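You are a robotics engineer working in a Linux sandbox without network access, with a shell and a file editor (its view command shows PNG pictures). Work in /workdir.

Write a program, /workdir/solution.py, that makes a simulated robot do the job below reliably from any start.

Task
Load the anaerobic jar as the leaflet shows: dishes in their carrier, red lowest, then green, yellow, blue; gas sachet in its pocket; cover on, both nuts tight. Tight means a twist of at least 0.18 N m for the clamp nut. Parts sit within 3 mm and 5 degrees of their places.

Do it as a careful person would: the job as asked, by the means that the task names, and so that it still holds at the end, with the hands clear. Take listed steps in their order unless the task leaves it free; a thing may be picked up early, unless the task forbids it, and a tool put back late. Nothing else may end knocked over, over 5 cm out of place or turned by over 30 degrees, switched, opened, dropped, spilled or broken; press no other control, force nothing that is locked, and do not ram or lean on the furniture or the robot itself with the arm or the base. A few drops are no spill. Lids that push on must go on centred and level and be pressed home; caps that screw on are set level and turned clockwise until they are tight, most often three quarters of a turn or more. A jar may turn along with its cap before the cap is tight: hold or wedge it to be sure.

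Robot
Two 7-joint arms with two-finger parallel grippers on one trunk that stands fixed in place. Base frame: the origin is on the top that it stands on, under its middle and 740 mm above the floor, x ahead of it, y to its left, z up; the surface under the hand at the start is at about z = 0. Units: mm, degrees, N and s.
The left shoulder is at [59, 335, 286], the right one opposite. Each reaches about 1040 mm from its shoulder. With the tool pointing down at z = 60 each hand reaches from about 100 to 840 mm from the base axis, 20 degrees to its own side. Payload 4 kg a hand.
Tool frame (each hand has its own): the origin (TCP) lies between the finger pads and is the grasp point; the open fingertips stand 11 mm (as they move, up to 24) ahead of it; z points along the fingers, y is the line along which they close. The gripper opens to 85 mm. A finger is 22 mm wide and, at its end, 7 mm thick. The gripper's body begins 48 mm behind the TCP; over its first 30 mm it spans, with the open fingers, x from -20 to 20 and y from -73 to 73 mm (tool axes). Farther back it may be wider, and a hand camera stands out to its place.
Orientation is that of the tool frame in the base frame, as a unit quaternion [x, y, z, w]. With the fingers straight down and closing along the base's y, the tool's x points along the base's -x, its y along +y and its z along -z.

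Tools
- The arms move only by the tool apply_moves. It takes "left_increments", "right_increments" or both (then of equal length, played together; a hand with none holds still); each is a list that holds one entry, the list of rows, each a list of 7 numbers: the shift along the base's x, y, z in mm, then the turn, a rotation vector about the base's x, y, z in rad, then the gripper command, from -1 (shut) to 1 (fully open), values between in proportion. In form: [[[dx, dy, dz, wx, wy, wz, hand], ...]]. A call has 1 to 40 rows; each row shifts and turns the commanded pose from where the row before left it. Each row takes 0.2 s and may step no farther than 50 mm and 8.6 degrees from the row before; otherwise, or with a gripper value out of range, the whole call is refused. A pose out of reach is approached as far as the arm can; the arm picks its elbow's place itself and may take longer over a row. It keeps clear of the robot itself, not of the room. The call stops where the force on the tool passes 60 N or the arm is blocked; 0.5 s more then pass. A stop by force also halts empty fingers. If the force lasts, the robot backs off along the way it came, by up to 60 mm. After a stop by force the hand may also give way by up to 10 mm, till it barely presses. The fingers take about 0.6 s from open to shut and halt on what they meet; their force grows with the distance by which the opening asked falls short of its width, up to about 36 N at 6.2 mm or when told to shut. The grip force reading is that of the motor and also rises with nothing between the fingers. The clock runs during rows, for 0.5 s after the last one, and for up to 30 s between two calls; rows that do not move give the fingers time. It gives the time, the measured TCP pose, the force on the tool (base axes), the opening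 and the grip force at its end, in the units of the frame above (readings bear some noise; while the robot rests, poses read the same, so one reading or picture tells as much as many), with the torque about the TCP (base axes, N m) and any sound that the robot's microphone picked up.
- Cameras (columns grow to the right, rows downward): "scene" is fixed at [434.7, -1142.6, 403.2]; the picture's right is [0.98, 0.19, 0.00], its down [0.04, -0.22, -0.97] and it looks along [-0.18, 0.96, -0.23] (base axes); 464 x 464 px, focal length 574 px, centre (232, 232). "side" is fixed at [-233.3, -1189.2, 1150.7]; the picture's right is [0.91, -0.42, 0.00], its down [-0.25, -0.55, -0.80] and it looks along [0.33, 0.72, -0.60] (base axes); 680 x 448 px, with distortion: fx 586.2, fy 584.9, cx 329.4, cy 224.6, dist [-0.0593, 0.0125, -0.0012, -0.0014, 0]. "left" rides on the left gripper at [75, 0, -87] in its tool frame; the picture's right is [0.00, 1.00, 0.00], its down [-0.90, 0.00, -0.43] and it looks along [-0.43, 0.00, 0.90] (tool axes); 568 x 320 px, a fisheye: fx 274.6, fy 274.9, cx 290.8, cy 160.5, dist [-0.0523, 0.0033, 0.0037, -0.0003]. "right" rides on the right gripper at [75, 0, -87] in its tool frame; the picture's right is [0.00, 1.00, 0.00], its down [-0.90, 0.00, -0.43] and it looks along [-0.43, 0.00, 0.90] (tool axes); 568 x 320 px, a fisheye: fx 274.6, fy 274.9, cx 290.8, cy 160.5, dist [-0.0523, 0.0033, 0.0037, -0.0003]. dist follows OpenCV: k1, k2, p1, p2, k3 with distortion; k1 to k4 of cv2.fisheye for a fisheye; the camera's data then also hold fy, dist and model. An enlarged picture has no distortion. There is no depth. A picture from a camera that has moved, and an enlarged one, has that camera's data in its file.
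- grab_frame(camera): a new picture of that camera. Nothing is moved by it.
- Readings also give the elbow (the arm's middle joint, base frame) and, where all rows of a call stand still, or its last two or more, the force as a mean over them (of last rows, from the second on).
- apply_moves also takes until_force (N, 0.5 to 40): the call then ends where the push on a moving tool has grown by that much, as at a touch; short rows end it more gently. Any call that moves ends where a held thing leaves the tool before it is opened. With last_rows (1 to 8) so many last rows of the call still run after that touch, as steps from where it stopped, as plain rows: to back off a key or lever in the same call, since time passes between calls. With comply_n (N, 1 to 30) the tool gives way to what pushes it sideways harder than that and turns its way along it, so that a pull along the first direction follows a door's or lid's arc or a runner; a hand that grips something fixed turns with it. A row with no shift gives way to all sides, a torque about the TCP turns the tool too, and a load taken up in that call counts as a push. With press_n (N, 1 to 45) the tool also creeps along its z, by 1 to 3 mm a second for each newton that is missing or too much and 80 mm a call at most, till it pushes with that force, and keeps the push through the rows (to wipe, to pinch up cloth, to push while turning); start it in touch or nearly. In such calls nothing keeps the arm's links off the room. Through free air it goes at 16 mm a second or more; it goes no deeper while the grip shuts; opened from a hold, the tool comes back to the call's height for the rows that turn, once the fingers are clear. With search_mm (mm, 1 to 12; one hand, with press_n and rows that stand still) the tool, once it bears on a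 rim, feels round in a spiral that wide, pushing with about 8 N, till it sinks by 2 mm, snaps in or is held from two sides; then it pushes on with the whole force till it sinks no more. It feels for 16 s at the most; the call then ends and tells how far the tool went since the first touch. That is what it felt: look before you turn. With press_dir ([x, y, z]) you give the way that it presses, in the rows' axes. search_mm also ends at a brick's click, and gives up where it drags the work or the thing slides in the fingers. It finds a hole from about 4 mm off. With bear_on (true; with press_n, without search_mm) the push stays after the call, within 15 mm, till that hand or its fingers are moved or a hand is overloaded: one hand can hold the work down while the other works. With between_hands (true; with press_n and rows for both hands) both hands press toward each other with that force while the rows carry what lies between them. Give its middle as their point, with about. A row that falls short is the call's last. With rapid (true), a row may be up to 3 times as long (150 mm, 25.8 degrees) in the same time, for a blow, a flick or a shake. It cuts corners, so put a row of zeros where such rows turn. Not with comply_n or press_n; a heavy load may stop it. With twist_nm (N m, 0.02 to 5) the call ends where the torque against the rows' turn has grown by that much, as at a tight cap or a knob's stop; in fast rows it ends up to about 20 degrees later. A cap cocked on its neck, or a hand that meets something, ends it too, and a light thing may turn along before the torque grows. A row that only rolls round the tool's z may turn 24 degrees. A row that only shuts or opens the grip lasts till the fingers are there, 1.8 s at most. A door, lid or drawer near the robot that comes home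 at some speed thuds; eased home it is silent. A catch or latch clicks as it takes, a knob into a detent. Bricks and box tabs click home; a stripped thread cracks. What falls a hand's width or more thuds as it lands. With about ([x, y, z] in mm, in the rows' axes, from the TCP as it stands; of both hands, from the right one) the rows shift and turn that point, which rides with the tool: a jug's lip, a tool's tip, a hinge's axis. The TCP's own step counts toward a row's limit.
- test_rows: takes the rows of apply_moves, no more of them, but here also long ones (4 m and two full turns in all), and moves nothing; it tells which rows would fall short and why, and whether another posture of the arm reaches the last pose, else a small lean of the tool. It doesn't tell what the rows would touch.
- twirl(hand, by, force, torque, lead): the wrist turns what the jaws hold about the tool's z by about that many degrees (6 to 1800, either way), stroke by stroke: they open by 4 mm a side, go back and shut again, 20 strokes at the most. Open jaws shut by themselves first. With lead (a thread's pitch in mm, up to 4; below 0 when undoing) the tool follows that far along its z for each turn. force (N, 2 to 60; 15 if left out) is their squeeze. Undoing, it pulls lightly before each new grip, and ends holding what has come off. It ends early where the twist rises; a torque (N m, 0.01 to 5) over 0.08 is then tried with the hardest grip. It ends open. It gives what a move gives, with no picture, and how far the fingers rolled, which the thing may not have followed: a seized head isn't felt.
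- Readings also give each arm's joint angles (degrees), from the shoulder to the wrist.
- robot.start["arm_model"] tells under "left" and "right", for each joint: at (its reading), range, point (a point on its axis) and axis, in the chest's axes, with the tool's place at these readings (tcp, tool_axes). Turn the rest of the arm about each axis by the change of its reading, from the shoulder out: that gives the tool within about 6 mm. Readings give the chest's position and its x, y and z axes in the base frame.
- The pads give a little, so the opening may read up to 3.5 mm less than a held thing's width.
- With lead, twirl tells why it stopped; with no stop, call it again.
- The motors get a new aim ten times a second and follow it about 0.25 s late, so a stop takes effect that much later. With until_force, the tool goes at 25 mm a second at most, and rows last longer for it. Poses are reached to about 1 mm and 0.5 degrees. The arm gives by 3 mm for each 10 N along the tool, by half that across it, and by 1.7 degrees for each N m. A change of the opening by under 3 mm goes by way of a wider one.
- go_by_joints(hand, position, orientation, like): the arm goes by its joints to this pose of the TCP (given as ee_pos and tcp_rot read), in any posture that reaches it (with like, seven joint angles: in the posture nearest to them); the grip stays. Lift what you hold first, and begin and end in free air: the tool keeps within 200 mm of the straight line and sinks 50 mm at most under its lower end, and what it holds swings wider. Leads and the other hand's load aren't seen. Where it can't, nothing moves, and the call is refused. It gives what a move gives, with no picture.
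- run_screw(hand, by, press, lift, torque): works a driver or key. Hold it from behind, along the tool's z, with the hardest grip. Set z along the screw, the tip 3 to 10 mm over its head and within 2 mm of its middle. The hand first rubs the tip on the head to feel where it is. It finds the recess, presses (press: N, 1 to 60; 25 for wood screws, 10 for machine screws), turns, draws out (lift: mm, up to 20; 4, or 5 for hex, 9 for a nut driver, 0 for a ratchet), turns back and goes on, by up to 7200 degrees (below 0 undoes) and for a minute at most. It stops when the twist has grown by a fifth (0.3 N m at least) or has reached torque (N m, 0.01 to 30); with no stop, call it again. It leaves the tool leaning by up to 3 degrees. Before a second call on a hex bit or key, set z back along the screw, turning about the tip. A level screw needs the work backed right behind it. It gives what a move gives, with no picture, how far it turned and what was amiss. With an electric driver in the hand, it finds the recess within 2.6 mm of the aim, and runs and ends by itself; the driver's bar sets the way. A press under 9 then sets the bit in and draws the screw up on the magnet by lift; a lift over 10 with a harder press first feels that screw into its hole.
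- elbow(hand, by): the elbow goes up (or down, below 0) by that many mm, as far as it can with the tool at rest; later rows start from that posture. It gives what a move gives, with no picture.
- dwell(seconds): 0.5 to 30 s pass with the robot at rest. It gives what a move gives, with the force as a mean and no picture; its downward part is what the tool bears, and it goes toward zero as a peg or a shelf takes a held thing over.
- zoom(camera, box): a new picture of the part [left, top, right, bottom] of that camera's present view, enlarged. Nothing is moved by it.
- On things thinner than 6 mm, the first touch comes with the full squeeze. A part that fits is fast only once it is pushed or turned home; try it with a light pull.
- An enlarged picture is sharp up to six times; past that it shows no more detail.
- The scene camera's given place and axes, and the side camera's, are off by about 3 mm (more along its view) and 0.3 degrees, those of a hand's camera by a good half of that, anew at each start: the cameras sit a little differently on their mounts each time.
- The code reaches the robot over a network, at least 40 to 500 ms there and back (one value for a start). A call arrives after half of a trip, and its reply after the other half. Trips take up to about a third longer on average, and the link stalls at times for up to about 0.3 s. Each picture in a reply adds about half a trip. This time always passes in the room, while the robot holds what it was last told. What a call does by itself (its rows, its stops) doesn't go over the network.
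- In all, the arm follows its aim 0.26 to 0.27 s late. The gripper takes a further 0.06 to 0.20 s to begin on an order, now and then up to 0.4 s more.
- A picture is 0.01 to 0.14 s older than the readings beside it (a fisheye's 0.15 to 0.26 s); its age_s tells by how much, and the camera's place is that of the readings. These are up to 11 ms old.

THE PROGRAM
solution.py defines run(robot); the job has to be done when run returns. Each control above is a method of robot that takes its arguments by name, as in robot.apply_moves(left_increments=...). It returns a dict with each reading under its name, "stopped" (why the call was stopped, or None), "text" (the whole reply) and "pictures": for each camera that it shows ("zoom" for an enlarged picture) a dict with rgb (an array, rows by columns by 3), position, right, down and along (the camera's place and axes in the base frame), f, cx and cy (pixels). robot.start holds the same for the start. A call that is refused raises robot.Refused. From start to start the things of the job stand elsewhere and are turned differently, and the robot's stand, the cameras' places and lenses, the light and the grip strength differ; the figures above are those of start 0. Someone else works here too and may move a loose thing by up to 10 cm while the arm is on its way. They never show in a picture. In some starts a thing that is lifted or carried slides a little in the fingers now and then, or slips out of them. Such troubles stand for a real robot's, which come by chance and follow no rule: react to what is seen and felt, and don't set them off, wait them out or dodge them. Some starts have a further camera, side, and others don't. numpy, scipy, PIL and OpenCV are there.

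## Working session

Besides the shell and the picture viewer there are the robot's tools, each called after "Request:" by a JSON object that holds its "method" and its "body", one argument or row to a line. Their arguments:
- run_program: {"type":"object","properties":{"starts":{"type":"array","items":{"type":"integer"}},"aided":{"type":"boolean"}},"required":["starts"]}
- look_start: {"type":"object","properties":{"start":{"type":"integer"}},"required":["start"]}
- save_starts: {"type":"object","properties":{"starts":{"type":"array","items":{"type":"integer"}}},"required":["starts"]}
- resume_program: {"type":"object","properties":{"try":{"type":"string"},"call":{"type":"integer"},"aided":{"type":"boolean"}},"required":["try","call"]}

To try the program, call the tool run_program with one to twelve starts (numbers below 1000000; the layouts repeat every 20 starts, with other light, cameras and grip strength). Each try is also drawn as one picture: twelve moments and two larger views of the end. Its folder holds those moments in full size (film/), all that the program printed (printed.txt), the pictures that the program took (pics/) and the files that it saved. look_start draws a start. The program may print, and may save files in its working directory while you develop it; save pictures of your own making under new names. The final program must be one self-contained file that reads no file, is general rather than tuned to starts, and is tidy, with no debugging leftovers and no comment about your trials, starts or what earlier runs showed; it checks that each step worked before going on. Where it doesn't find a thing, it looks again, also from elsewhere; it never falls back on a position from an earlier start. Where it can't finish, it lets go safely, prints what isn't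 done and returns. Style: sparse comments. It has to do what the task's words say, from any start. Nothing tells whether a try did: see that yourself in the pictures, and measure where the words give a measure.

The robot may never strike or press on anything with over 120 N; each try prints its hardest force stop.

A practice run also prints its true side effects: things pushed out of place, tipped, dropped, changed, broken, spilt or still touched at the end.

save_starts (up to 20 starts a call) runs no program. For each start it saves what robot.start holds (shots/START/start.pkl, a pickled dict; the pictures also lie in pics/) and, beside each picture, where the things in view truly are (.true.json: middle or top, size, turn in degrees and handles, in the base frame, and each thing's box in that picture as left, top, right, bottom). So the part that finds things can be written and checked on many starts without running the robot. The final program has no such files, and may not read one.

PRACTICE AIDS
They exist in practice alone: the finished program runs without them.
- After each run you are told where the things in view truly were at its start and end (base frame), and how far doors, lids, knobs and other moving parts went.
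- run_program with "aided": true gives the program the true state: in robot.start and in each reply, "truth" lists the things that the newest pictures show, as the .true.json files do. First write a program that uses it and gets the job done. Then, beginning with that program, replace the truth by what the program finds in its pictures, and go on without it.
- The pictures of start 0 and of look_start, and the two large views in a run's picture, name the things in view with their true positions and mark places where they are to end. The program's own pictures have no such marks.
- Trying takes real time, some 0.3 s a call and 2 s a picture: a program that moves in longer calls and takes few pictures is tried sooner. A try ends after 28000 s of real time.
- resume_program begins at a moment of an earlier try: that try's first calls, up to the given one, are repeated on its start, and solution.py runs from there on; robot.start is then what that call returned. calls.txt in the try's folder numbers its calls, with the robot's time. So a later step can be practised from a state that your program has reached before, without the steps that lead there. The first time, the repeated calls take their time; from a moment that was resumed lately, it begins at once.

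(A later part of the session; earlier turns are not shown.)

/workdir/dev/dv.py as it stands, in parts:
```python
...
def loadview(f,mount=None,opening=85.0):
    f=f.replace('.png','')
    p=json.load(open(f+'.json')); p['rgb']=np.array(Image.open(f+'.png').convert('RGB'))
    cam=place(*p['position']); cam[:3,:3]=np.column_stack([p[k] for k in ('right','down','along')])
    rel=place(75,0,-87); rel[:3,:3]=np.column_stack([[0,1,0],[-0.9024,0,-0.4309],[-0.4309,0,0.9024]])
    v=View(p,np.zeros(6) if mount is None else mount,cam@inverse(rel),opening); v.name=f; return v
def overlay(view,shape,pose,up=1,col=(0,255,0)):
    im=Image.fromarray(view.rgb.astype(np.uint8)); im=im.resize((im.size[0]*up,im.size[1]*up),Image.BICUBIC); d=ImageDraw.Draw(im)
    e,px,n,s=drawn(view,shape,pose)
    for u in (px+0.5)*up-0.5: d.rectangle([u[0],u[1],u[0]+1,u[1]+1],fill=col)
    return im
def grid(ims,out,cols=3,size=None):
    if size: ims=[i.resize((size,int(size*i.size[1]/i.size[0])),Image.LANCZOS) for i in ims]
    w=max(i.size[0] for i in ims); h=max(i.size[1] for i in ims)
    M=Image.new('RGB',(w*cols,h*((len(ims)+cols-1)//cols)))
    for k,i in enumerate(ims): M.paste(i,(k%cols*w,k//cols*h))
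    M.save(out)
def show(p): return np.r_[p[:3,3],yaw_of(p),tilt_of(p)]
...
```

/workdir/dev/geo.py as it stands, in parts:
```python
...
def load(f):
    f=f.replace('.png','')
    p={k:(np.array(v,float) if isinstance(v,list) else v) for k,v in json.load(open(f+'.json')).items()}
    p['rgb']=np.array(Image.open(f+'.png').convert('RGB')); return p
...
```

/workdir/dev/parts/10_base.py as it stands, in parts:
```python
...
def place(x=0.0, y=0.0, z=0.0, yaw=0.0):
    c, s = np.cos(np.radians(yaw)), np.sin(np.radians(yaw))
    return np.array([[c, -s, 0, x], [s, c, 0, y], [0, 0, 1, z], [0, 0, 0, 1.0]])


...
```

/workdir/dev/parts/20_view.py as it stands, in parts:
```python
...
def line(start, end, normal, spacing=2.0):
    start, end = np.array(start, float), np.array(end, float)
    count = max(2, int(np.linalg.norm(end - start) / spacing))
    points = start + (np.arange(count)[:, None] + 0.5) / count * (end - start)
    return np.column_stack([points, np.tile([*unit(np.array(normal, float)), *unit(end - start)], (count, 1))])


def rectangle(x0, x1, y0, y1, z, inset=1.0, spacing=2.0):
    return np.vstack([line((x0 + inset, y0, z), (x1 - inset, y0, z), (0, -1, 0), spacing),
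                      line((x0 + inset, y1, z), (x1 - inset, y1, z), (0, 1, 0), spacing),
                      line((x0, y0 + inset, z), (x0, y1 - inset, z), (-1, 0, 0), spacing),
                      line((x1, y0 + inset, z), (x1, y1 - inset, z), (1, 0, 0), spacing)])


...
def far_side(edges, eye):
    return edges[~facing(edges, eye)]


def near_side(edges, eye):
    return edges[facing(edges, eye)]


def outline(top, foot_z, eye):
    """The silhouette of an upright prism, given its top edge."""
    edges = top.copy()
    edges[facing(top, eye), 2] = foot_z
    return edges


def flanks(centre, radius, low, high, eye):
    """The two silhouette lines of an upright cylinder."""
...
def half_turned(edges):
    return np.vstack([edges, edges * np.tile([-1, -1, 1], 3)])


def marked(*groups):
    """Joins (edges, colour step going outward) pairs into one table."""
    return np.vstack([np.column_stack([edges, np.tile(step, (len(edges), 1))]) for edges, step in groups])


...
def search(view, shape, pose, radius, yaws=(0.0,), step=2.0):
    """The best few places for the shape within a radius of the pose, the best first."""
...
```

```bash
cd /workdir/dev; cat parts/40_arm.py; cat build_dev.sh; cat dv.py; cat collect.py; cat g2.py; cat mont.py
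```

```text
# ---------------------------------------------------------------- arms

FULL_OPENING = 85.0


class Arm:
    def __init__(self, link, side):
        self.link, self.side = link, side
        self.outward = 1 if side == "left" else -1
        model = link.reply["arm_model"][side]
        joints = np.array(model["point"]) + link.reply["chest position"]
        self.shoulder = np.array([*joints[0, :2], joints[1, 2]])
        self.upper = np.linalg.norm(joints[3] - self.shoulder)
        self.fore = np.linalg.norm(joints[5] - joints[3])
        self.hand = np.linalg.norm(np.subtract(model["tcp"], model["point"][5]))
        self.mount = np.zeros(6)
        self.grip = 1.0

    def reading(self, name):
        return np.array(self.link.state[f"{self.side}_{name}"], float)

    @property
    def pose(self):
        pose = place(*self.reading("ee_pos"))
        pose[:3, :3] = Rotation.from_quat(self.reading("tcp_rot")).as_matrix()
        return pose

    @property
    def opening(self):
        return float(self.reading("width"))

    def posture(self, pose):
        """With the elbow up: elbow and wrist points, and the elbow, wrist bend and roll angles."""
        axis = pose[:3, 2]
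        wrist = pose[:3, 3] - self.hand * axis
        dx, dy, dz = wrist - self.shoulder
        out = np.hypot(dx, dy) + 1e-9
        cosine = (out ** 2 + dz ** 2 - self.upper ** 2 - self.fore ** 2) / (2 * self.upper * self.fore)
        bend = np.arccos(np.clip(cosine, -1, 1))
        lean = np.arctan2(out, dz) - np.arctan2(self.fore * np.sin(bend), self.upper + self.fore * np.cos(bend))
        elbow = self.shoulder + self.upper * np.array([np.sin(lean) * dx / out, np.sin(lean) * dy / out, np.cos(lean)])
        fore = unit(wrist - elbow)
        across = np.array([-dy, dx, 0.0]) / out
        hinge = np.cross(fore, axis)
        hinge = hinge * np.sign(hinge @ across) + 0.05 * across
        roll = np.arctan2(hinge @ pose[:3, 0], -hinge @ pose[:3, 1])
        flex = np.arccos(np.clip(fore @ axis, -1, 1))
        return elbow, wrist, np.degrees(bend), np.degrees(flex), np.degrees(roll)

    def reach(self, pose):
        """From 0 (out of reach) to 1 (all joints well inside their ranges)."""
        _, wrist, bend, flex, roll = self.posture(pose)
        out = wrist[:2] - self.shoulder[:2]
        bearing = np.degrees(np.arctan2(out[1], out[0])) * self.outward
        return float(min(ramp(bend, 143.5, 137), ramp(bend, 18, 40), ramp(flex, 114, 102), ramp(abs(roll), 168, 135),
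                         ramp(np.linalg.norm(out), 150, 220), ramp(bearing, -125, -105), ramp(bearing, 75, 50)))

    def sweep(self, start, end):
        """Poses from start to end round the arm's base, the wrist rolling the way that it can."""
        ends = []
        for pose in (start, end):
            x, y = pose[:2, 3] - self.shoulder[:2]
            lean = Rotation.from_matrix((inverse(tool(0, 0, 0, yaw_of(pose))) @ pose)[:3, :3]).as_rotvec(degrees=True)
            bearing = np.degrees(np.arctan2(y, x))
            roll = self.posture(pose)[4]
            roll += wrap(yaw_of(pose) - bearing + 180 - roll)
            ends.append(np.array([np.hypot(x, y), bearing, pose[2, 3], roll + bearing - 180, *lean]))
        change = np.abs(ends[1] - ends[0])
        count = int(max(1, change[0] / 60, change[1] / 8, change[2] / 60, change[3] / 25, change[4:].max() / 12)) + 1
        poses = []
        for out, bearing, z, yaw, *lean in np.linspace(*ends, count + 1):
            x, y = self.shoulder[:2] + out * np.array([np.cos(np.radians(bearing)), np.sin(np.radians(bearing))])
            poses.append(tool(x, y, z, yaw) @ turn(lean))
        return poses

    def rows(self, poses, step, spin):
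        """Rows through the poses, slowing down at the ends and at corners."""
        poses = [self.pose, *poses]
        legs = [np.r_[b[:3, 3] - a[:3, 3], turn_between(a, b)] for a, b in zip(poses, poses[1:])]
        legs = [leg for leg in legs if np.abs(leg).max() > 0.02] or [np.zeros(6)]
        rows = []
        for before, leg, after in zip([None, *legs], legs, [*legs[1:], None]):
            size = max(np.linalg.norm(leg[:3]) / step, np.linalg.norm(leg[3:]) / spin)
            shares = np.ones(max(1, int(np.ceil(size))))
            if np.linalg.norm(leg[:3]) > 12 < step:
                if before is None or unit(before[:3]) @ unit(leg[:3]) < 0.7:
                    shares = np.r_[0.4, shares]
                if after is None or unit(after[:3]) @ unit(leg[:3]) < 0.7:
                    shares = np.r_[shares, 0.5, 0.2]
            rows += [np.r_[leg[:3], np.radians(leg[3:])] * share for share in shares / shares.sum()]
        return [[*map(float, row), self.grip] for row in rows]

    def play(self, rows, **options):
        for first in range(0, len(rows), 40):
            reply = self.link.call("apply_moves", **{f"{self.side}_increments": [rows[first:first + 40]]}, **options)
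            if reply["stopped"]:
                return reply["stopped"]
        return None

    def follow(self, poses, step=45.0, spin=8.4, **options):
        """Goes through the poses; returns why it stopped short, if it did."""
        return self.play(self.rows(poses, step, spin), **options)

    def can_follow(self, poses):
        rows = self.rows(poses, 1e4, 1e4)
        return "every row is in reach" in self.link.call("test_rows", **{f"{self.side}_increments": [rows]})

    def settle(self, pose, within=0.5, tries=4):
        for _ in range(tries):
            off = pose[:3, 3] - self.pose[:3, 3]
            if np.linalg.norm(off * [1, 1, 0.5]) < within and np.linalg.norm(turn_between(self.pose, pose)) < 0.3:
                return
            self.follow([pose], step=10)

    def set_opening(self, opening):
        self.grip = float(np.clip(2 * opening / FULL_OPENING - 1, -1, 1))
        self.play([[0.0] * 6 + [self.grip]])


class Link:
    """Passes calls to the robot and keeps its latest readings."""

    def __init__(self, robot):
        self.robot, self.reply, self.state = robot, robot.start, dict(robot.start)

    def call(self, name, **arguments):
        self.reply = getattr(self.robot, name)(**arguments)
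        self.state.update(self.reply)
        return self.reply


#!/bin/bash
# usage: build_dev.sh extra.py parts...
cd /workdir/dev; extra=$1; shift
cat "$@" > ../solution.py
echo "TRUTH = $(cat truth.json)" >> ../solution.py
cat $extra >> ../solution.py
import json,glob,os,sys,pickle
from PIL import Image, ImageDraw
_here=os.path.dirname(os.path.abspath(__file__))
for _f in sorted(glob.glob(_here+'/parts/*.py')): exec(compile(open(_f).read(),_f,'exec'))
np.set_printoptions(suppress=True,linewidth=200,precision=2)
TRUTH={int(k):v for k,v in json.load(open(_here+'/truth.json')).items()}
def loadview(f,mount=None,opening=85.0):
    f=f.replace('.png','')
    p=json.load(open(f+'.json')); p['rgb']=np.array(Image.open(f+'.png').convert('RGB'))
    cam=place(*p['position']); cam[:3,:3]=np.column_stack([p[k] for k in ('right','down','along')])
    rel=place(75,0,-87); rel[:3,:3]=np.column_stack([[0,1,0],[-0.9024,0,-0.4309],[-0.4309,0,0.9024]])
    v=View(p,np.zeros(6) if mount is None else mount,cam@inverse(rel),opening); v.name=f; return v
def overlay(view,shape,pose,up=1,col=(0,255,0)):
    im=Image.fromarray(view.rgb.astype(np.uint8)); im=im.resize((im.size[0]*up,im.size[1]*up),Image.BICUBIC); d=ImageDraw.Draw(im)
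    e,px,n,s=drawn(view,shape,pose)
    for u in (px+0.5)*up-0.5: d.rectangle([u[0],u[1],u[0]+1,u[1]+1],fill=col)
    return im
def grid(ims,out,cols=3,size=None):
    if size: ims=[i.resize((size,int(size*i.size[1]/i.size[0])),Image.LANCZOS) for i in ims]
    w=max(i.size[0] for i in ims); h=max(i.size[1] for i in ims)
    M=Image.new('RGB',(w*cols,h*((len(ims)+cols-1)//cols)))
    for k,i in enumerate(ims): M.paste(i,(k%cols*w,k//cols*h))
    M.save(out)
def show(p): return np.r_[p[:3,3],yaw_of(p),tilt_of(p)]
def ortho(view,pose,z,x0,x1,y0,y1,res,ticks=10):
    U,V=np.meshgrid(np.arange(x0,x1,res),np.arange(y1,y0,-res))
    im=Image.fromarray(view.sample(view.project(carry(pose,np.stack([U,V,np.full_like(U,z)],-1)))).clip(0,255).astype(np.uint8))
    d=ImageDraw.Draw(im)
    if ticks:
        for x in np.arange(np.ceil(x0/ticks)*ticks,x1,ticks):
            d.text(((x-x0)/res,0),str(int(x)),fill=(255,255,0))
            for y in np.arange(np.ceil(y0/ticks)*ticks,y1,ticks): d.rectangle([(x-x0)/res,(y1-y)/res,(x-x0)/res+1,(y1-y)/res+1],fill=(0,255,0))
        for y in np.arange(np.ceil(y0/ticks)*ticks,y1,ticks): d.text((0,(y1-y)/res),str(int(y)),fill=(255,255,0))
    return im
def geofit(views,make,g0,pose,free=FLAT,ranges=(2,1,0.7,0.5),mounts=()):
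    # make(g) -> shape; fits the geometry dict too
    keys=list(g0); g=dict(g0); free=list(free)
    for w in ranges:
        data=[]
        for v in views:
            eye=carry(inverse(pose),v.camera[:3,3]); E=make(g)(eye)
            tagged=np.column_stack([E,np.arange(len(E))])
            pts,found,n,st=trace(v,lambda e:E,pose,w)
            idx=[int(np.argmin(np.abs(E[:,:3]-p).sum(1))) for p in pts]
            D=[]
            for k in keys:
                for eps in (1e-4,-1e-4):
                    E2=make({**g,k:g[k]+eps})(eye)
                    if len(E2)==len(E): break
                D.append((E2[idx,:3]-E[idx,:3])/eps)
            data.append((v,pts,np.array(D).reshape(len(keys),len(pts),3),found,n,st))
        def res(x):
            c=np.zeros(6); c[free]=x[:len(free)]; P=pose@shift(c); dg=x[len(free):len(free)+len(keys)]; out=[]
            ms=x[len(free)+len(keys):].reshape(-1,6)
            for v,pts,D,found,n,st in data:
                m=next((ms[i] for i,mm in enumerate(mounts) if mm is v.mount),None)
                out.append(np.sum((v.project(carry(P,pts+np.tensordot(dg,D,1)),m)-found)*n,1)*np.sqrt(st))
            return np.concatenate(out)
        x0=np.r_[np.zeros(len(free)+len(keys)),np.ravel(mounts)]
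        prior=np.r_[np.full(len(free)+len(keys),0.05),np.tile([.3,.3,.3,3,3,3],len(mounts))]
        Jm=np.column_stack([(res(x0+0.01*e)-res(x0))/0.01 for e in np.eye(len(x0))]); x=x0
        for wd in w*np.array([1,.7,.5,.3,.25,.25,.25]):
            m=res(x); Wt=Jm.T/(1+(m/wd)**2)**2
            x=x-np.linalg.solve(Wt@Jm+np.diag(prior**2),Wt@m+prior**2*x)
        class r: pass
        r.x=x; r.fun=res(x)
        c=np.zeros(6); c[free]=r.x[:len(free)]; pose=pose@shift(c)
        for i,k in enumerate(keys): g[k]+=r.x[len(free)+i]
        for i,m in enumerate(mounts): m[:]=r.x[len(free)+len(keys):].reshape(-1,6)[i]
    print('pose',show(pose),'mad',np.median(np.abs(r.fun)).round(3),{k:round(float(v),2) for k,v in g.items()},*mounts)
    return pose,g
def run(robot):
    import sys
    sys.stdout=open('log.txt','w',buffering=1); np.set_printoptions(suppress=True,linewidth=200)
    link=Link(robot); arms={s:Arm(link,s) for s in ('left','right')}
    T=min(TRUTH.values(),key=lambda o:np.linalg.norm(np.subtract(o['L'],robot.start['left_ee_pos'])))
    def go(a,pose):
        st=a.follow(a.sweep(a.pose,pose)[1:])
        print(a.side,np.round(pose[:3,3]),round(yaw_of(pose)),'err',np.round(a.pose[:3,3]-pose[:3,3],1),np.round(turn_between(a.pose,pose),1),st,a.reading('joint angles'),np.round(a.posture(pose)[2:]),round(a.reach(pose),2),np.round(a.reading('elbow')-a.posture(pose)[0]))
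    def snap(a):
        link.call('dwell',seconds=0.5); link.call('grab_frame',camera=a.side)
    def park(a): go(a,tool(290,310*a.outward,360,90*a.outward))
    def zoom(a,X,rad):
        v=carry(inverse(a.pose),X)-[75,0,-87]
        v=np.array([v[1],-0.9024*v[0]-0.4309*v[2],-0.4309*v[0]+0.9024*v[2]])
        th=np.arctan2(np.hypot(v[0],v[1]),v[2]); td=th*(1-0.0523*th**2+0.0033*th**4)
        u=np.array([290.8,160.5])+274.6*td*v[:2]/np.hypot(v[0],v[1]); k=max(48,rad/np.linalg.norm(v)*274)
        link.call('dwell',seconds=0.5)
        link.call('zoom',camera=a.side,box=[max(0,int(u[0]-k)),max(0,int(u[1]-k)),min(568,int(u[0]+k)),min(320,int(u[1]+k))])
    for s in ('right','left'): park(arms[s])
    for s in ('right','left'):
        a=arms[s]; o=a.outward
        snap(a)
        go(a,tool(340,250*o,340,180-20*o)); snap(a)
        go(a,tool(330,40*o,340,180+10*o)); snap(a)
        if T['jar'][0]==371:
            def around(name,z,zt,rad,yaws,back=0):
                for yaw in yaws:
                    x,y=T[name][:2]; p=tool(x+back*np.cos(np.radians(yaw)),y+back*np.sin(np.radians(yaw)),zt,yaw)
                    if a.reach(p)>0: go(a,p); zoom(a,[x,y,z],rad)
            around('jar',90,250,100,[180,90,0,-90] if s=='right' else [180,90,-90],20)
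            if s=='right':
                around('cover',10,170,100,[180,90,-90]); around('sachet',70,180,50,[180,90]); around('blue',8,150,36,[180,-90])
            else:
                around('carrier',50,190,62,[180,90,-90]); around('nut2',9,150,25,[180,90])
            go(a,at_height(a.pose,300))
        park(a)
from dv import *
mR,mL=pickle.load(open('m0.pkl','rb'))
V=lambda r,m,*ks:[loadview(f'../runs/{r}_start0/pics/{k:03d}_zoom',m) for k in ks]
R=V('008',mR,16,20,24,28); L=V('008',mL,70,74,78); R4=V('004',mR,2,5,8,10)
def full(g):
    def s(e):
        lug=half_turned(np.vstack([line((74,g['lw'],g['lz']),(92,g['lw'],g['lz']),(0,1,0)),line((74,-g['lw'],g['lz']),(92,-g['lw'],g['lz']),(0,-1,0)),line((94,-10,g['lz']),(94,10,g['lz']),(1,0,0))]))
        studs=np.vstack([flanks(np.array([sx*g['sx'],0]),3,122,136,e) for sx in (1,-1)])
        return marked((arc(g['ri'],g['z']),REDDER),(arc(g['ro'],g['z']),-REDDER),(outline(lug,g['lb'],e),LIGHTER),
          (far_side(arc(g['so'],g['sz'],(0,g['sy'])),e),DARKER),
          (far_side(rectangle(-g['px'],g['px'],g['p0'],g['p1'],g['pz']),e),DARKER),(studs,ANY),
          (far_side(arc(72,g['fz']),e),LIGHTER),(near_side(arc(g['br'],0),e),LIGHTER))
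    return s
J,g=geofit(R+L+R4,full,dict(ri=65,ro=68,z=117,lw=11.9,lz=115,lb=109,so=39.5,sz=13,sy=-14.2,px=25,p0=30.5,p1=47.5,pz=59,fz=116,sx=83,br=66),place(371.5,59.1,0,155.55),FLAT,(2,1.5,1,.7,.5,.5),[mR,mL])
pickle.dump((mR,mL),open('m0.pkl','wb'))
C=V('008',mR,32,35,39)+V('004',mR,13,15)
def cover(g):
    def s(e):
        rim=half_turned(arc(72,g['z'],start=14,end=166)); ears=half_turned(arc(g['er'],g['z'],(g['hx'],0),-75,75,1.5))
        holes=half_turned(arc(g['hr'],g['z2'],(g['hx'],0),spacing=1))
        return marked((far_side(np.vstack([rim,ears]),e),ANY),(near_side(holes,e),LIGHTER),(far_side(arc(g['kr'],g['kz'],spacing=1.5),e),LIGHTER),(near_side(arc(g['kb'],g['z'],spacing=1.5),e),LIGHTER),
           (far_side(half_turned(arc(g['vr'],g['vz'],(0,g['vy']),spacing=1)),e),np.array([-.5,0,.5])))
    return s
Cp,gc=geofit(C,cover,dict(z=9,er=12,hx=83,hr=3.6,z2=9,kr=12,kz=35,kb=12,vr=6.5,vz=15,vy=52),place(389,-190,0,-58),FLAT,(3,2,1,.7,.5))
K=V('008',mL,82,85,89)+V('004',mL,22,25)
def carrier(g):
    def s(e):
        rods=np.vstack([flanks(np.array([sx*g['rx'],g['ry']]),g['rr'],10,62,e) for sx in (1,-1)])
        return marked((far_side(arc(34,g['z'],start=110,end=430),e),ANY),(rods,ANY),(far_side(rectangle(-g['bx'],g['bx'],g['b0'],g['b1'],99.4,2),e),LIGHTER),
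             (near_side(rectangle(-g['bx'],g['bx'],g['b0'],g['b1'],g['bz'],2),e),LIGHTER))
    return s
Kp,gk=geofit(K,carrier,dict(z=2,rx=26,ry=-16.5,rr=1.6,bx=11,b0=30,b1=41,bz=80),place(330.6,259.2,0,-156),FLAT,(3,2,1,.7,.5))
D=V('008',mR,51,54)
def side(view,pose,y,x0,x1,z0,z1,res,t=5):
    return ortho(view,pose@place(0,y)@turn([90,0,0]),0,x0,x1,z0,z1,res,t)
Dp=place(129,10,0,-147); S=V('008',mR,43,47)+V('004',mR,19); Sp=place(197,-218,0,-112); N=V('008',mL,93,96)
grid([ortho(C[0],Cp,gc['z'],60,100,-20,20,.1,5),ortho(K[0],Kp,2,-40,40,-40,40,.2),side(K[2],Kp,30,-55,55,-5,105,.275,10),ortho(K[1],Kp,100,-20,20,15,55,.1,5),
 ortho(D[0],Dp,15,-34,34,-34,34,.17),ortho(D[1],Dp,15,-34,34,-34,34,.17),ortho(S[2],Sp,100,-25,25,-25,25,.125,5),side(S[0],Sp,4,-55,55,-5,105,.275,10),
 ortho(S[2],Sp,30,-40,40,-40,40,.2),ortho(N[0],place(140,117,0,98),17,-20,20,-20,20,.1,5),side(C[4],Cp@place(yaw=-32),0,-25,25,-5,45,.125),side(K[4],Kp@place(yaw=90),0,-55,55,-5,105,.275,10)],'../pics/m.png',4)
import sys
from PIL import Image, ImageDraw
def mont(files,out,cols=3,size=None,rot=0,label=False):
    ims=[Image.open(f).convert('RGB').rotate(rot) for f in files]
    if size: ims=[i.resize((size,int(size*i.size[1]/i.size[0])),Image.LANCZOS) for i in ims]
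    w=max(i.size[0] for i in ims); h=max(i.size[1] for i in ims)
    rows=(len(ims)+cols-1)//cols
    M=Image.new('RGB',(w*cols,h*rows))
    for k,i in enumerate(ims):
        if label: ImageDraw.Draw(i).text((3,3),files[k].split('/',1)[-1][-40:],fill=(255,255,0))
        M.paste(i,(k%cols*w,k//cols*h))
    M.save(out)
if __name__=='__main__':
    mont(sys.argv[4:],sys.argv[1],int(sys.argv[2]),int(sys.argv[3]) or None,label=True)
```

```bash
cd /workdir; ls pics runs shots/0 shots/0/pics; cat dev/truth.json | python3 -c "
import json,sys
T=json.load(sys.stdin)
for k,v in T.items():
    print(k,' '.join(f'{n}:{[round(x) for x in p]}' for n,p in v.items()))
"
```

```text
pics:
m.png
m2.png

runs:
002_start0
003_start0
004_start0
005_start0
006_start0
007_start0
007_start14
008_start0
008_start14

shots/0:
pics
start.pkl

shots/0/pics:
000_left.json
000_left.png
000_left.true.json
000_right.json
000_right.png
000_right.true.json
000_scene.json
000_scene.png
000_scene.true.json
000_side.json
000_side.png
000_side.true.json
0 jar:[371, 59, 155] carrier:[331, 259, -156] red:[179, 298, -133] green:[314, 355, -22] yellow:[216, 447, 126] blue:[129, 10, -147] sachet:[197, -218, -112] cover:[389, -190, -58] nut1:[251, 247, -98] nut2:[140, 117, 98] leaflet:[645, 28, -82] L:[378, 504, 317]
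1 jar:[367, 107, 70] carrier:[326, 386, -15] red:[187, 264, -46] green:[474, 337, -156] yellow:[172, 142, 13] blue:[190, -61, -26] sachet:[234, -192, -91] cover:[447, -190, -105] nut1:[533, 51, -125] nut2:[352, 295, 75] L:[461, 425, 367]
2 jar:[381, -76, 176] carrier:[81, 154, 147] red:[128, 18, 98] green:[165, -124, 162] yellow:[307, 241, -67] blue:[82, -218, 55] sachet:[246, -272, -75] cover:[391, -283, -98] nut1:[167, -216, 100] nut2:[365, 140, -137] leaflet:[639, -40, -94] L:[538, 76, 329]
3 jar:[348, -30, -172] carrier:[138, -25, 130] red:[374, 326, -109] green:[264, 164, -3] yellow:[25, 175, 38] blue:[211, -234, -66] sachet:[167, -338, -95] cover:[378, -325, -56] nut1:[307, 102, -165] nut2:[154, 71, 120] leaflet:[648, -134, -91] L:[467, 277, 342]
4 jar:[444, 69, 177] carrier:[134, 143, -59] red:[329, 217, 3] green:[448, 292, 42] yellow:[318, 362, 97] blue:[156, -28, -137] sachet:[208, -176, -101] cover:[426, -163, 109] nut1:[264, 88, -8] nut2:[312, 147, -50] leaflet:[694, 80, -96] L:[495, 474, 356]
5 jar:[349, 13, -84] carrier:[165, 179, 143] red:[202, 317, 160] green:[491, 144, 72] yellow:[179, 18, -155] blue:[289, -203, -100] sachet:[251, -308, -118] cover:[449, -294, -84] nut1:[271, 170, -96] nut2:[94, 9, -84] leaflet:[707, -26, -96] L:[482, 252, 308]
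6 jar:[436, 204, -51] carrier:[265, 356, 11] red:[151, 437, 20] green:[433, 425, -145] yellow:[134, 233, -165] blue:[186, 45, 10] sachet:[290, -204, -93] cover:[448, -175, -176] nut1:[176, -31, 61] nut2:[458, 5, 52] leaflet:[703, 42, -91] L:[423, 541, 383]
7 jar:[360, 50, -90] carrier:[431, 216, 3] red:[275, 277, 104] green:[58, 125, -154] yellow:[533, 133, 176] blue:[201, -67, -167] sachet:[201, -202, -115] cover:[429, -189, -62] nut1:[200, 74, 85] nut2:[215, 345, 88] leaflet:[694, -72, -85] L:[448, 307, 294]
8 jar:[300, 86, -93] carrier:[464, 98, -48] red:[305, 292, 2] green:[101, 8, -153] yellow:[166, 308, 153] blue:[206, -60, -78] sachet:[182, -232, -122] cover:[394, -191, 59] nut1:[185, 219, -126] nut2:[117, -82, -166] leaflet:[662, 60, -88] L:[422, 428, 358]
9 jar:[459, 85, -95] carrier:[314, 148, -174] red:[430, 397, -60] green:[456, 279, -91] yellow:[221, 267, -174] blue:[286, -32, 1] sachet:[272, -183, -84] cover:[438, -171, -104] nut1:[170, 74, 157] nut2:[222, -74, 86] leaflet:[654, 29, -90] L:[433, 454, 371]
10 jar:[427, 9, -88] carrier:[396, 210, 81] red:[511, 285, 62] green:[136, 218, -172] yellow:[272, 99, -140] blue:[235, -68, 3] sachet:[159, -224, -74] cover:[459, -203, 92] nut1:[290, -2, -88] nut2:[129, 81, -156] leaflet:[677, -22, -81] L:[412, 205, 304]
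11 jar:[331, -30, -88] carrier:[396, 219, -119] red:[149, 113, 112] green:[488, 54, -154] yellow:[197, 262, -112] blue:[513, -48, -143] sachet:[257, -331, -125] cover:[429, -366, 122] nut1:[207, -21, 15] nut2:[218, -93, 141] leaflet:[682, -124, -91] L:[410, 208, 345]
12 jar:[318, -47, 24] carrier:[520, 85, 18] red:[328, 190, 77] green:[255, 325, -14] yellow:[239, 111, 176] blue:[127, 14, -37] sachet:[235, -256, -113] cover:[450, -289, 84] nut1:[471, -140, -102] nut2:[470, -4, -45] leaflet:[692, -7, -95] L:[445, 114, 317]
13 jar:[321, 37, -89] carrier:[396, 208, 51] red:[267, 226, 38] green:[260, 458, 111] yellow:[157, 286, -176] blue:[223, -151, 96] sachet:[250, -275, -103] cover:[402, -211, -69] nut1:[206, -20, 15] nut2:[130, -28, 163] leaflet:[636, -54, -90] L:[434, 328, 280]
14 jar:[425, 134, -89] carrier:[208, 374, -37] red:[463, 342, 102] green:[326, 336, -19] yellow:[594, 514, 52] blue:[34, 158, -38] sachet:[146, 198, -107] cover:[228, -81, -126] nut1:[195, 141, -117] nut2:[274, 191, 128] leaflet:[575, -116, -128] L:[350, 520, 357]
15 jar:[381, 25, 112] carrier:[331, 426, 180] red:[507, 219, -23] green:[292, 224, -54] yellow:[219, 44, 61] blue:[164, 166, -114] sachet:[168, -191, -58] cover:[383, -237, 27] nut1:[220, 255, 16] nut2:[148, -51, -97] leaflet:[672, 14, -90] L:[371, 272, 346]
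16 jar:[326, -7, 172] carrier:[300, 186, -72] red:[187, 193, 116] green:[80, 194, -44] yellow:[106, 106, -82] blue:[366, -146, 20] sachet:[45, -167, -61] cover:[336, -319, -34] nut1:[377, 264, 174] nut2:[128, -125, 126] leaflet:[610, -65, -93] L:[384, 253, 308]
17 jar:[449, -83, -173] carrier:[401, 320, -78] red:[208, 411, -125] green:[288, -47, 90] yellow:[268, 205, -89] blue:[62, -112, -34] sachet:[299, -164, -103] cover:[461, -306, -83] nut1:[391, 221, -22] nut2:[178, -295, 102] leaflet:[682, -107, -88] L:[453, 404, 371]
18 jar:[361, -16, -5] carrier:[539, 172, 71] red:[150, 216, -140] green:[348, 195, 37] yellow:[119, 23, 86] blue:[120, -75, 113] sachet:[262, -327, -108] cover:[423, -247, -12] nut1:[213, 62, -55] nut2:[180, -155, 1] leaflet:[657, -150, -86] L:[421, 184, 335]
19 jar:[398, -47, 170] carrier:[484, 106, -171] red:[343, 126, 174] green:[140, 23, -148] yellow:[336, 273, 34] blue:[116, -194, -29] sachet:[210, -261, -84] cover:[402, -275, 119] nut1:[259, -91, 111] nut2:[224, 97, -73] leaflet:[632, -178, -89] L:[412, 206, 340]
```

View /workdir/start0/pics/000_side.png

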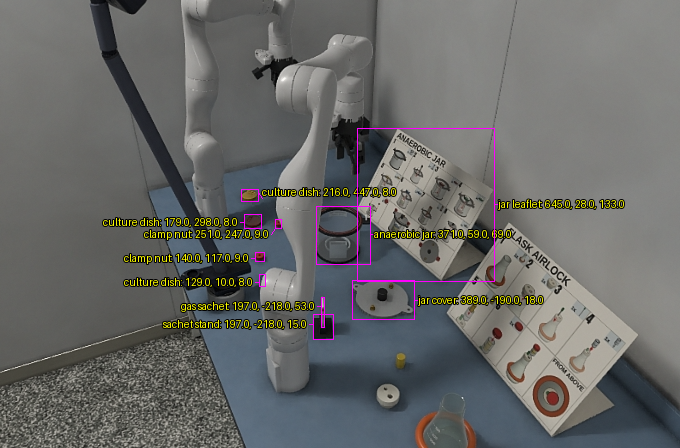

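View /workdir/pics/m.png

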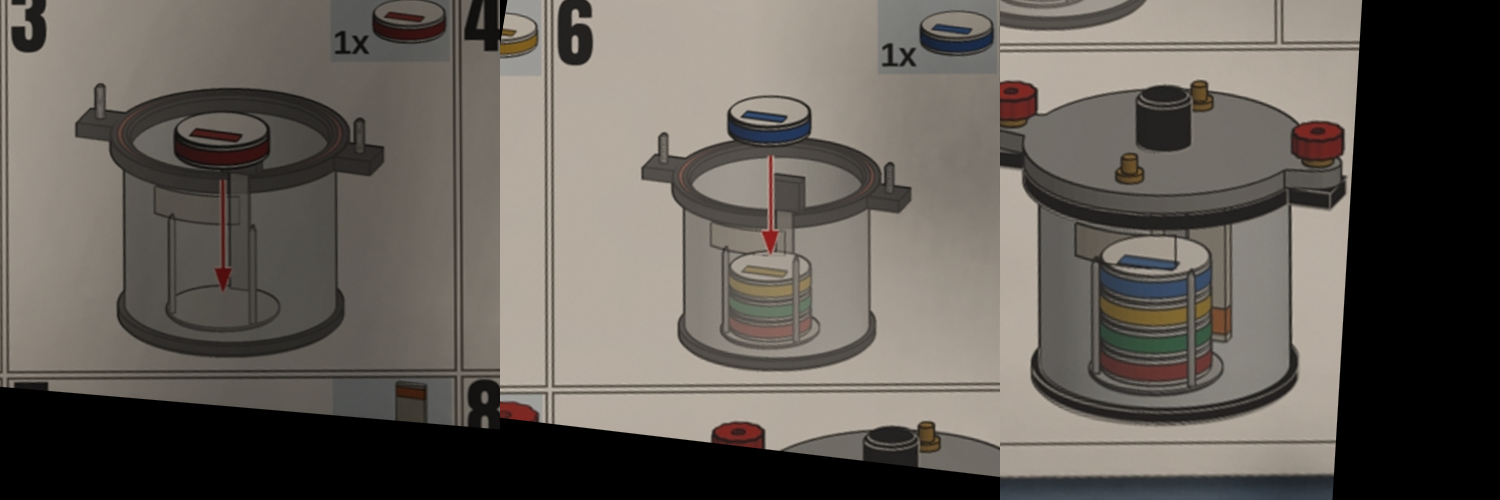

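```bash
cd /workdir/dev; P=../runs/008_start0/pics; python3 mont.py ../pics/m.png 4 380 $P/043_zoom.png $P/047_zoom.png $P/051_zoom.png $P/054_zoom.png $P/082_zoom.png $P/085_zoom.png $P/089_zoom.png $P/093_zoom.png $P/016_zoom.png $P/074_zoom.png $P/032_zoom.png $P/039_zoom.png; python3 -c "
import json,glob
for s in range(20):
    Z={}
    for f in glob.glob(f'/workdir/shots/{s}/pics/*.true.json'):
        d=json.load(open(f))
        if s==0 and 'side' in f: print(json.dumps(d)[:1500])
        for t in (d if isinstance(d,list) else d.get('things',[])):
            Z.setdefault(t['name'],set()).add(t.get('middle',t.get('top',[0,0,0]))[2])
    if s in (0,5,14): print(s,Z)
"
```

```text
{"time_s": 0.0, "things": [{"name": "anaerobic jar", "centre": [371.0, 59.0, 69.0], "size": [188.0, 144.0, 138.0], "yaw": 155.0, "tilt": 0, "foot_top_z": [0.0, 138.0], "box": [316, 206, 370, 264]}, {"name": "dish carrier", "centre": [332.0, 256.0, 50.0], "size": [68.0, 75.0, 100.0], "yaw": -156.0, "tilt": 0, "foot_top_z": [0.0, 100.0]}, {"name": "culture dish", "centre": [179.0, 298.0, 8.0], "size": [57.0, 57.0, 15.0], "yaw": -133.0, "tilt": 0, "foot_top_z": [0.0, 15.0], "box": [244, 214, 261, 228]}, {"name": "culture dish", "centre": [314.0, 355.0, 8.0], "size": [57.0, 57.0, 15.0], "yaw": -22.0, "tilt": 0, "foot_top_z": [0.0, 15.0]}, {"name": "culture dish", "centre": [216.0, 447.0, 8.0], "size": [57.0, 57.0, 15.0], "yaw": 126.0, "tilt": 0, "foot_top_z": [0.0, 15.0], "box": [241, 189, 258, 201]}, {"name": "culture dish", "centre": [129.0, 10.0, 8.0], "size": [57.0, 57.0, 15.0], "yaw": -147.0, "tilt": 0, "foot_top_z": [0.0, 15.0], "box": [259, 274, 265, 286]}, {"name": "gas sachet", "centre": [197.0, -218.0, 53.0], "size": [40.0, 8.0, 95.0], "yaw": -112.0, "tilt": 0, "foot_top_z": [5.0,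 100.0], "box": [321, 297, 324, 327]}, {"name": "jar cover", "centre": [389.0, -190.0, 18.0], "size": [190.0, 144.0, 36.0], "yaw": -58.0, "tilt": 0, "foot_top_z": [0.0, 36.0], "box": [352, 280, 414, 319]}, {"name": "clamp nut", "centre": [251.0, 247.0, 9.0], "size": [26.0, 26.0, 17.0], "yaw": -98.0, "tilt": 0, "foot_top_z": [0.0, 17.0], "box": [275, 219, 281, 228]}, {"name": "clamp nut", "centr
0 {'anaerobic jar': {0}, 'dish carrier': {0}, 'culture dish': {0}, 'gas sachet': {0}, 'jar cover': {0}, 'clamp nut': {0}, 'jar leaflet': {0}, 'sachet stand': {0}}
5 {'anaerobic jar': {0}, 'dish carrier': {0}, 'culture dish': {0}, 'gas sachet': {0}, 'jar cover': {0}, 'clamp nut': {0}, 'jar leaflet': {0}, 'sachet stand': {0}}
14 {'anaerobic jar': {0}, 'dish carrier': {0}, 'culture dish': {0}, 'gas sachet': {0}, 'jar cover': {0}, 'clamp nut': {0}, 'jar leaflet': {0}}
```

View /workdir/pics/m.png

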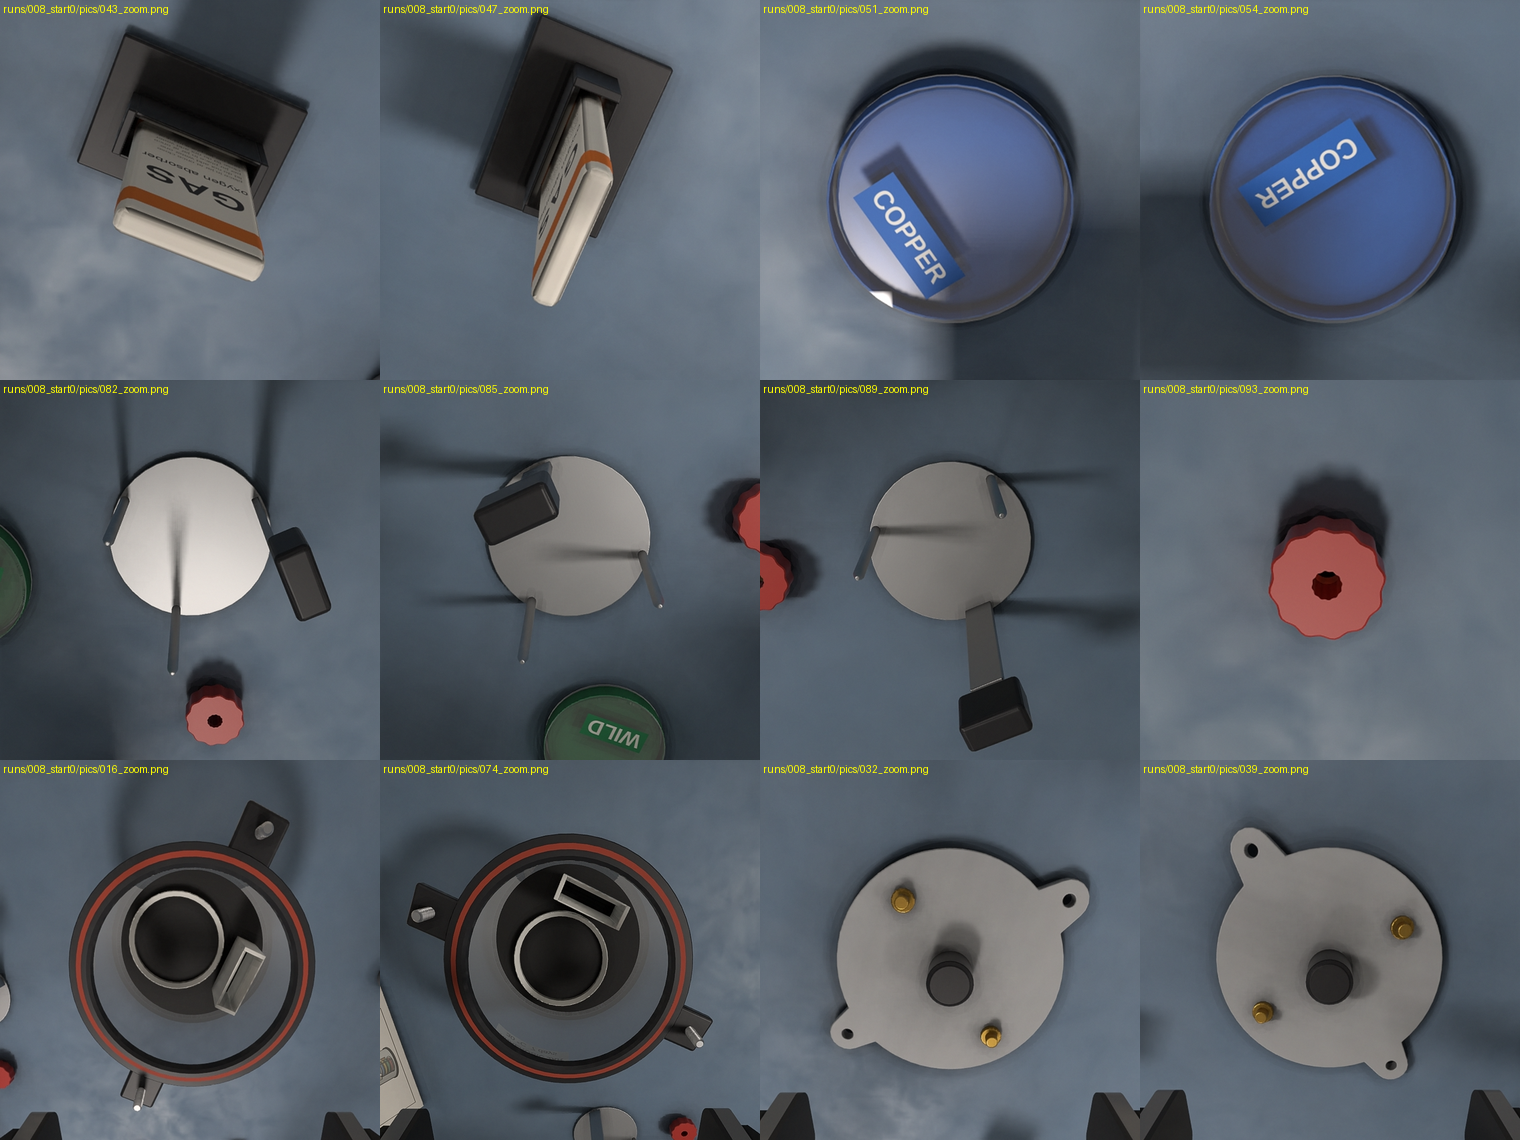

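```bash
cd /workdir/dev; cat > parts/30_parts.py <<'EOF'
# ---------------------------------------------------------------- the parts

STUD_X, STUD_TOP, RIM, SEAT_Y, POCKET_Y, JAR_FLOOR = 83.0, 138.0, 118.0, -14.2, 39.0, 7.0
DISH_RADIUS, DISH_HEIGHT, TRAY, SACHET_FOOT, COVER_PLATE = 28.5, 15.0, 2.0, 5.0, 9.0
YELLOWER = np.array([0.5, 0.0, -0.5])


def studs(eye, low):
    return np.vstack([flanks(np.array([x, 0.0]), 3.0, low, STUD_TOP - 1.5, eye) for x in (STUD_X, -STUD_X)])


def jar_edges(eye):
    lug = np.vstack([line((74, 12, 115.5), (92, 12, 115.5), (0, 1, 0)), line((74, -12, 115.5), (92, -12, 115.5), (0, -1, 0)),
                     line((94, -10, 115.5), (94, 10, 115.5), (1, 0, 0))])
    return marked((arc(64.9, RIM, spacing=5), REDDER), (arc(67.8, RIM, spacing=5), -REDDER),
                  (outline(half_turned(lug), 110, eye), LIGHTER), (studs(eye, 122), ANY),
                  (far_side(arc(39.4, 13.5, (0, SEAT_Y)), eye), DARKER),
                  (far_side(rectangle(-25, 25, 30.5, 47.6, 60), eye), DARKER))


def cover_edges(eye):
    rim = np.vstack([arc(72, COVER_PLATE, start=14, end=166, spacing=4), arc(12, COVER_PLATE, (STUD_X, 0), -75, 75, 1.5)])
    return marked((far_side(half_turned(rim), eye), ANY), (near_side(half_turned(rim), eye), DARKER),
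                  (near_side(half_turned(arc(3.8, COVER_PLATE, (STUD_X, 0), spacing=1)), eye), LIGHTER),
                  (outline(arc(14, 35, spacing=2.5), COVER_PLATE, eye), LIGHTER),
                  (near_side(half_turned(arc(6.7, COVER_PLATE, (0, 52), spacing=1.5)), eye), -YELLOWER))


def carrier_edges(eye):
    rods = np.vstack([flanks(np.array([x, -17.8]), 1.8, 10, 62, eye) for x in (26, -26)])
    return marked((arc(34, TRAY, start=110, end=430), ANY), (rods, ANY),
                  (outline(rectangle(-10.5, 10.5, 29.7, 40.4, 99.4, 2, 1), 80.6, eye), LIGHTER))


def dish_edges(eye):
    return marked((arc(DISH_RADIUS, DISH_HEIGHT, spacing=2.5), ANY), (rectangle(-15, 15, -15.5, -4.5, DISH_HEIGHT, 1, 1.3), ANY))


def sachet_edges(eye):
    front = np.sign(eye[1]) if abs(eye[1]) > 15 else 0
    bands = [(line((-17, 4 * front, z), (17, 4 * front, z), (0, 0, way)), -YELLOWER) for z, way in ((89, 1), (81, -1)) if front]
    sides = [line((x, y, 55), (x, y, 92), (x, y, 0)) for x in (-20, 20) for y in (-4, 4)
             if (np.sign(x) * eye[0] > 20) != (np.sign(y) * eye[1] > 4)]
    return marked((far_side(rectangle(-20, 20, -4, 4, 94.5, 2, 1), eye), DARKER), *[(side, ANY) for side in sides], *bands)


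def nut_edges(eye):
    return marked((far_side(arc(12.5, 17, spacing=1.5), eye), -REDDER), (arc(3.2, 17, spacing=0.7), LIGHTER))
EOF
cat > f1.py <<'EOF'
from dv import *
import time
mR,mL=pickle.load(open('m0.pkl','rb'))
V=lambda r,m,*ks:[loadview(f'../runs/{r}_start0/pics/{k:03d}_zoom',m) for k in ks]
sets=[(jar_edges,V('008',mR,16,20)+V('008',mL,74),place(371,59,0,155),360),(cover_edges,V('008',mR,32,35,39),place(389,-190,0,-58),180),
(carrier_edges,V('008',mL,82,85,89),place(331,259,0,-156),360),(dish_edges,V('008',mR,51,54),place(129,10,0,-147),360),(sachet_edges,V('008',mR,43,47)+V('004',mR,19),place(197,-218,5,-112),180),(nut_edges,V('008',mL,93,96),place(140,117,0,98),1)]
ims=[]
for shape,vs,p,per in sets:
    for v in vs:
        t=time.time()
        c=search(v,shape,place(5,-6)@p@place(yaw=47),14,np.arange(0,per,5.0),2.0)
        r=[fit([v],shape,q,FLAT if per>1 else (0,1)) for q in c]
        q,s=max(r,key=lambda e:e[1])
        q2,s2=fit([v],shape,q,LEVEL if per>1 else (0,1,2),(1.5,.8,.6))
        print(shape.__name__,show(q),round(s,2),[round(e[1],2) for e in r],show(q2),round(s2,2),round(time.time()-t,2))
        ims.append(overlay(v,shape,q))
grid(ims,'../pics/m.png',4,420)
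EOF
python3 f1.py
```

```text
jar_edges [371.55  59.09   0.   155.62   0.  ] 0.96 [0.96, 0.72, 0.55] [371.56  59.09   0.06 155.63   0.  ] 0.96 0.63
jar_edges [371.61  58.98   0.   155.64   0.  ] 0.98 [0.98, 0.55, 0.54] [371.64  58.93   0.46 155.64   0.  ] 0.98 0.58
jar_edges [371.3   59.32   0.   155.58   0.  ] 0.98 [0.98, 0.68, 0.54] [371.31  59.25   0.45 155.6    0.  ] 0.98 0.49
cover_edges [ 389.43 -189.67    0.    122.01    0.  ] 0.88 [0.88, 0.54, 0.53] [ 389.48 -189.66    0.22  122.      0.  ] 0.89 0.21
cover_edges [ 389.67 -189.27    0.    122.04    0.  ] 0.87 [0.87, 0.57, 0.5] [ 389.67 -189.38    0.61  122.02    0.  ] 0.85 0.23
cover_edges [ 389.48 -189.7     0.    122.06    0.  ] 0.86 [0.86, 0.53, 0.5] [ 389.5  -189.64    0.3   122.05    0.  ] 0.87 0.21
carrier_edges [ 330.65  258.54    0.   -156.72    0.  ] 0.93 [0.93, 0.52, 0.57] [ 330.69  258.54    0.11 -156.7     0.  ] 0.93 0.43
carrier_edges [ 330.56  258.82    0.   -156.1     0.  ] 0.84 [0.84, 0.47, 0.43] [ 330.55  258.65    0.58 -156.1     0.  ] 0.85 0.39
carrier_edges [ 331.04  258.43    0.   -156.44    0.  ] 0.91 [0.91, 0.51, 0.52] [ 331.    258.25   -0.55 -156.69    0.  ] 0.96 0.54
dish_edges [ 130.05   10.08    0.   -160.43    0.  ] 0.64 [0.64, 0.63, 0.57] [ 129.59   10.01   -2.15 -159.72    0.  ] 0.68 0.66
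dish_edges [ 129.65   10.69    0.   -147.15    0.  ] 0.91 [0.91, 0.69, 0.69] [ 129.71   10.53   -0.7  -147.08    0.  ] 0.92 0.63
sachet_edges [ 197.35 -218.64    5.     65.96    0.  ] 0.52 [0.52, 0.33, 0.4] [ 193.47 -217.58   -5.14   67.81    0.  ] 0.96 0.26
sachet_edges [ 197.11 -218.72    5.     71.3     0.  ] 0.76 [0.55, 0.49, 0.76] [ 196.95 -213.82   -4.71   68.94    0.  ] 0.93 0.3
sachet_edges [ 197.34 -217.85    5.     67.81    0.  ] 0.97 [0.97, 0.69, 0.9] [ 197.22 -218.12    4.67   67.76    0.  ] 0.99 0.28
nut_edges [139.26 116.94   0.   145.     0.  ] 0.82 [0.82, 0.38, 0.31] [142.85 116.9   10.19 145.     0.  ] 0.88 0.08
nut_edges [139.64 117.5    0.   145.     0.  ] 0.77 [0.77, 0.33, 0.33] [139.74 113.9   10.31 145.     0.  ] 0.88 0.08
```

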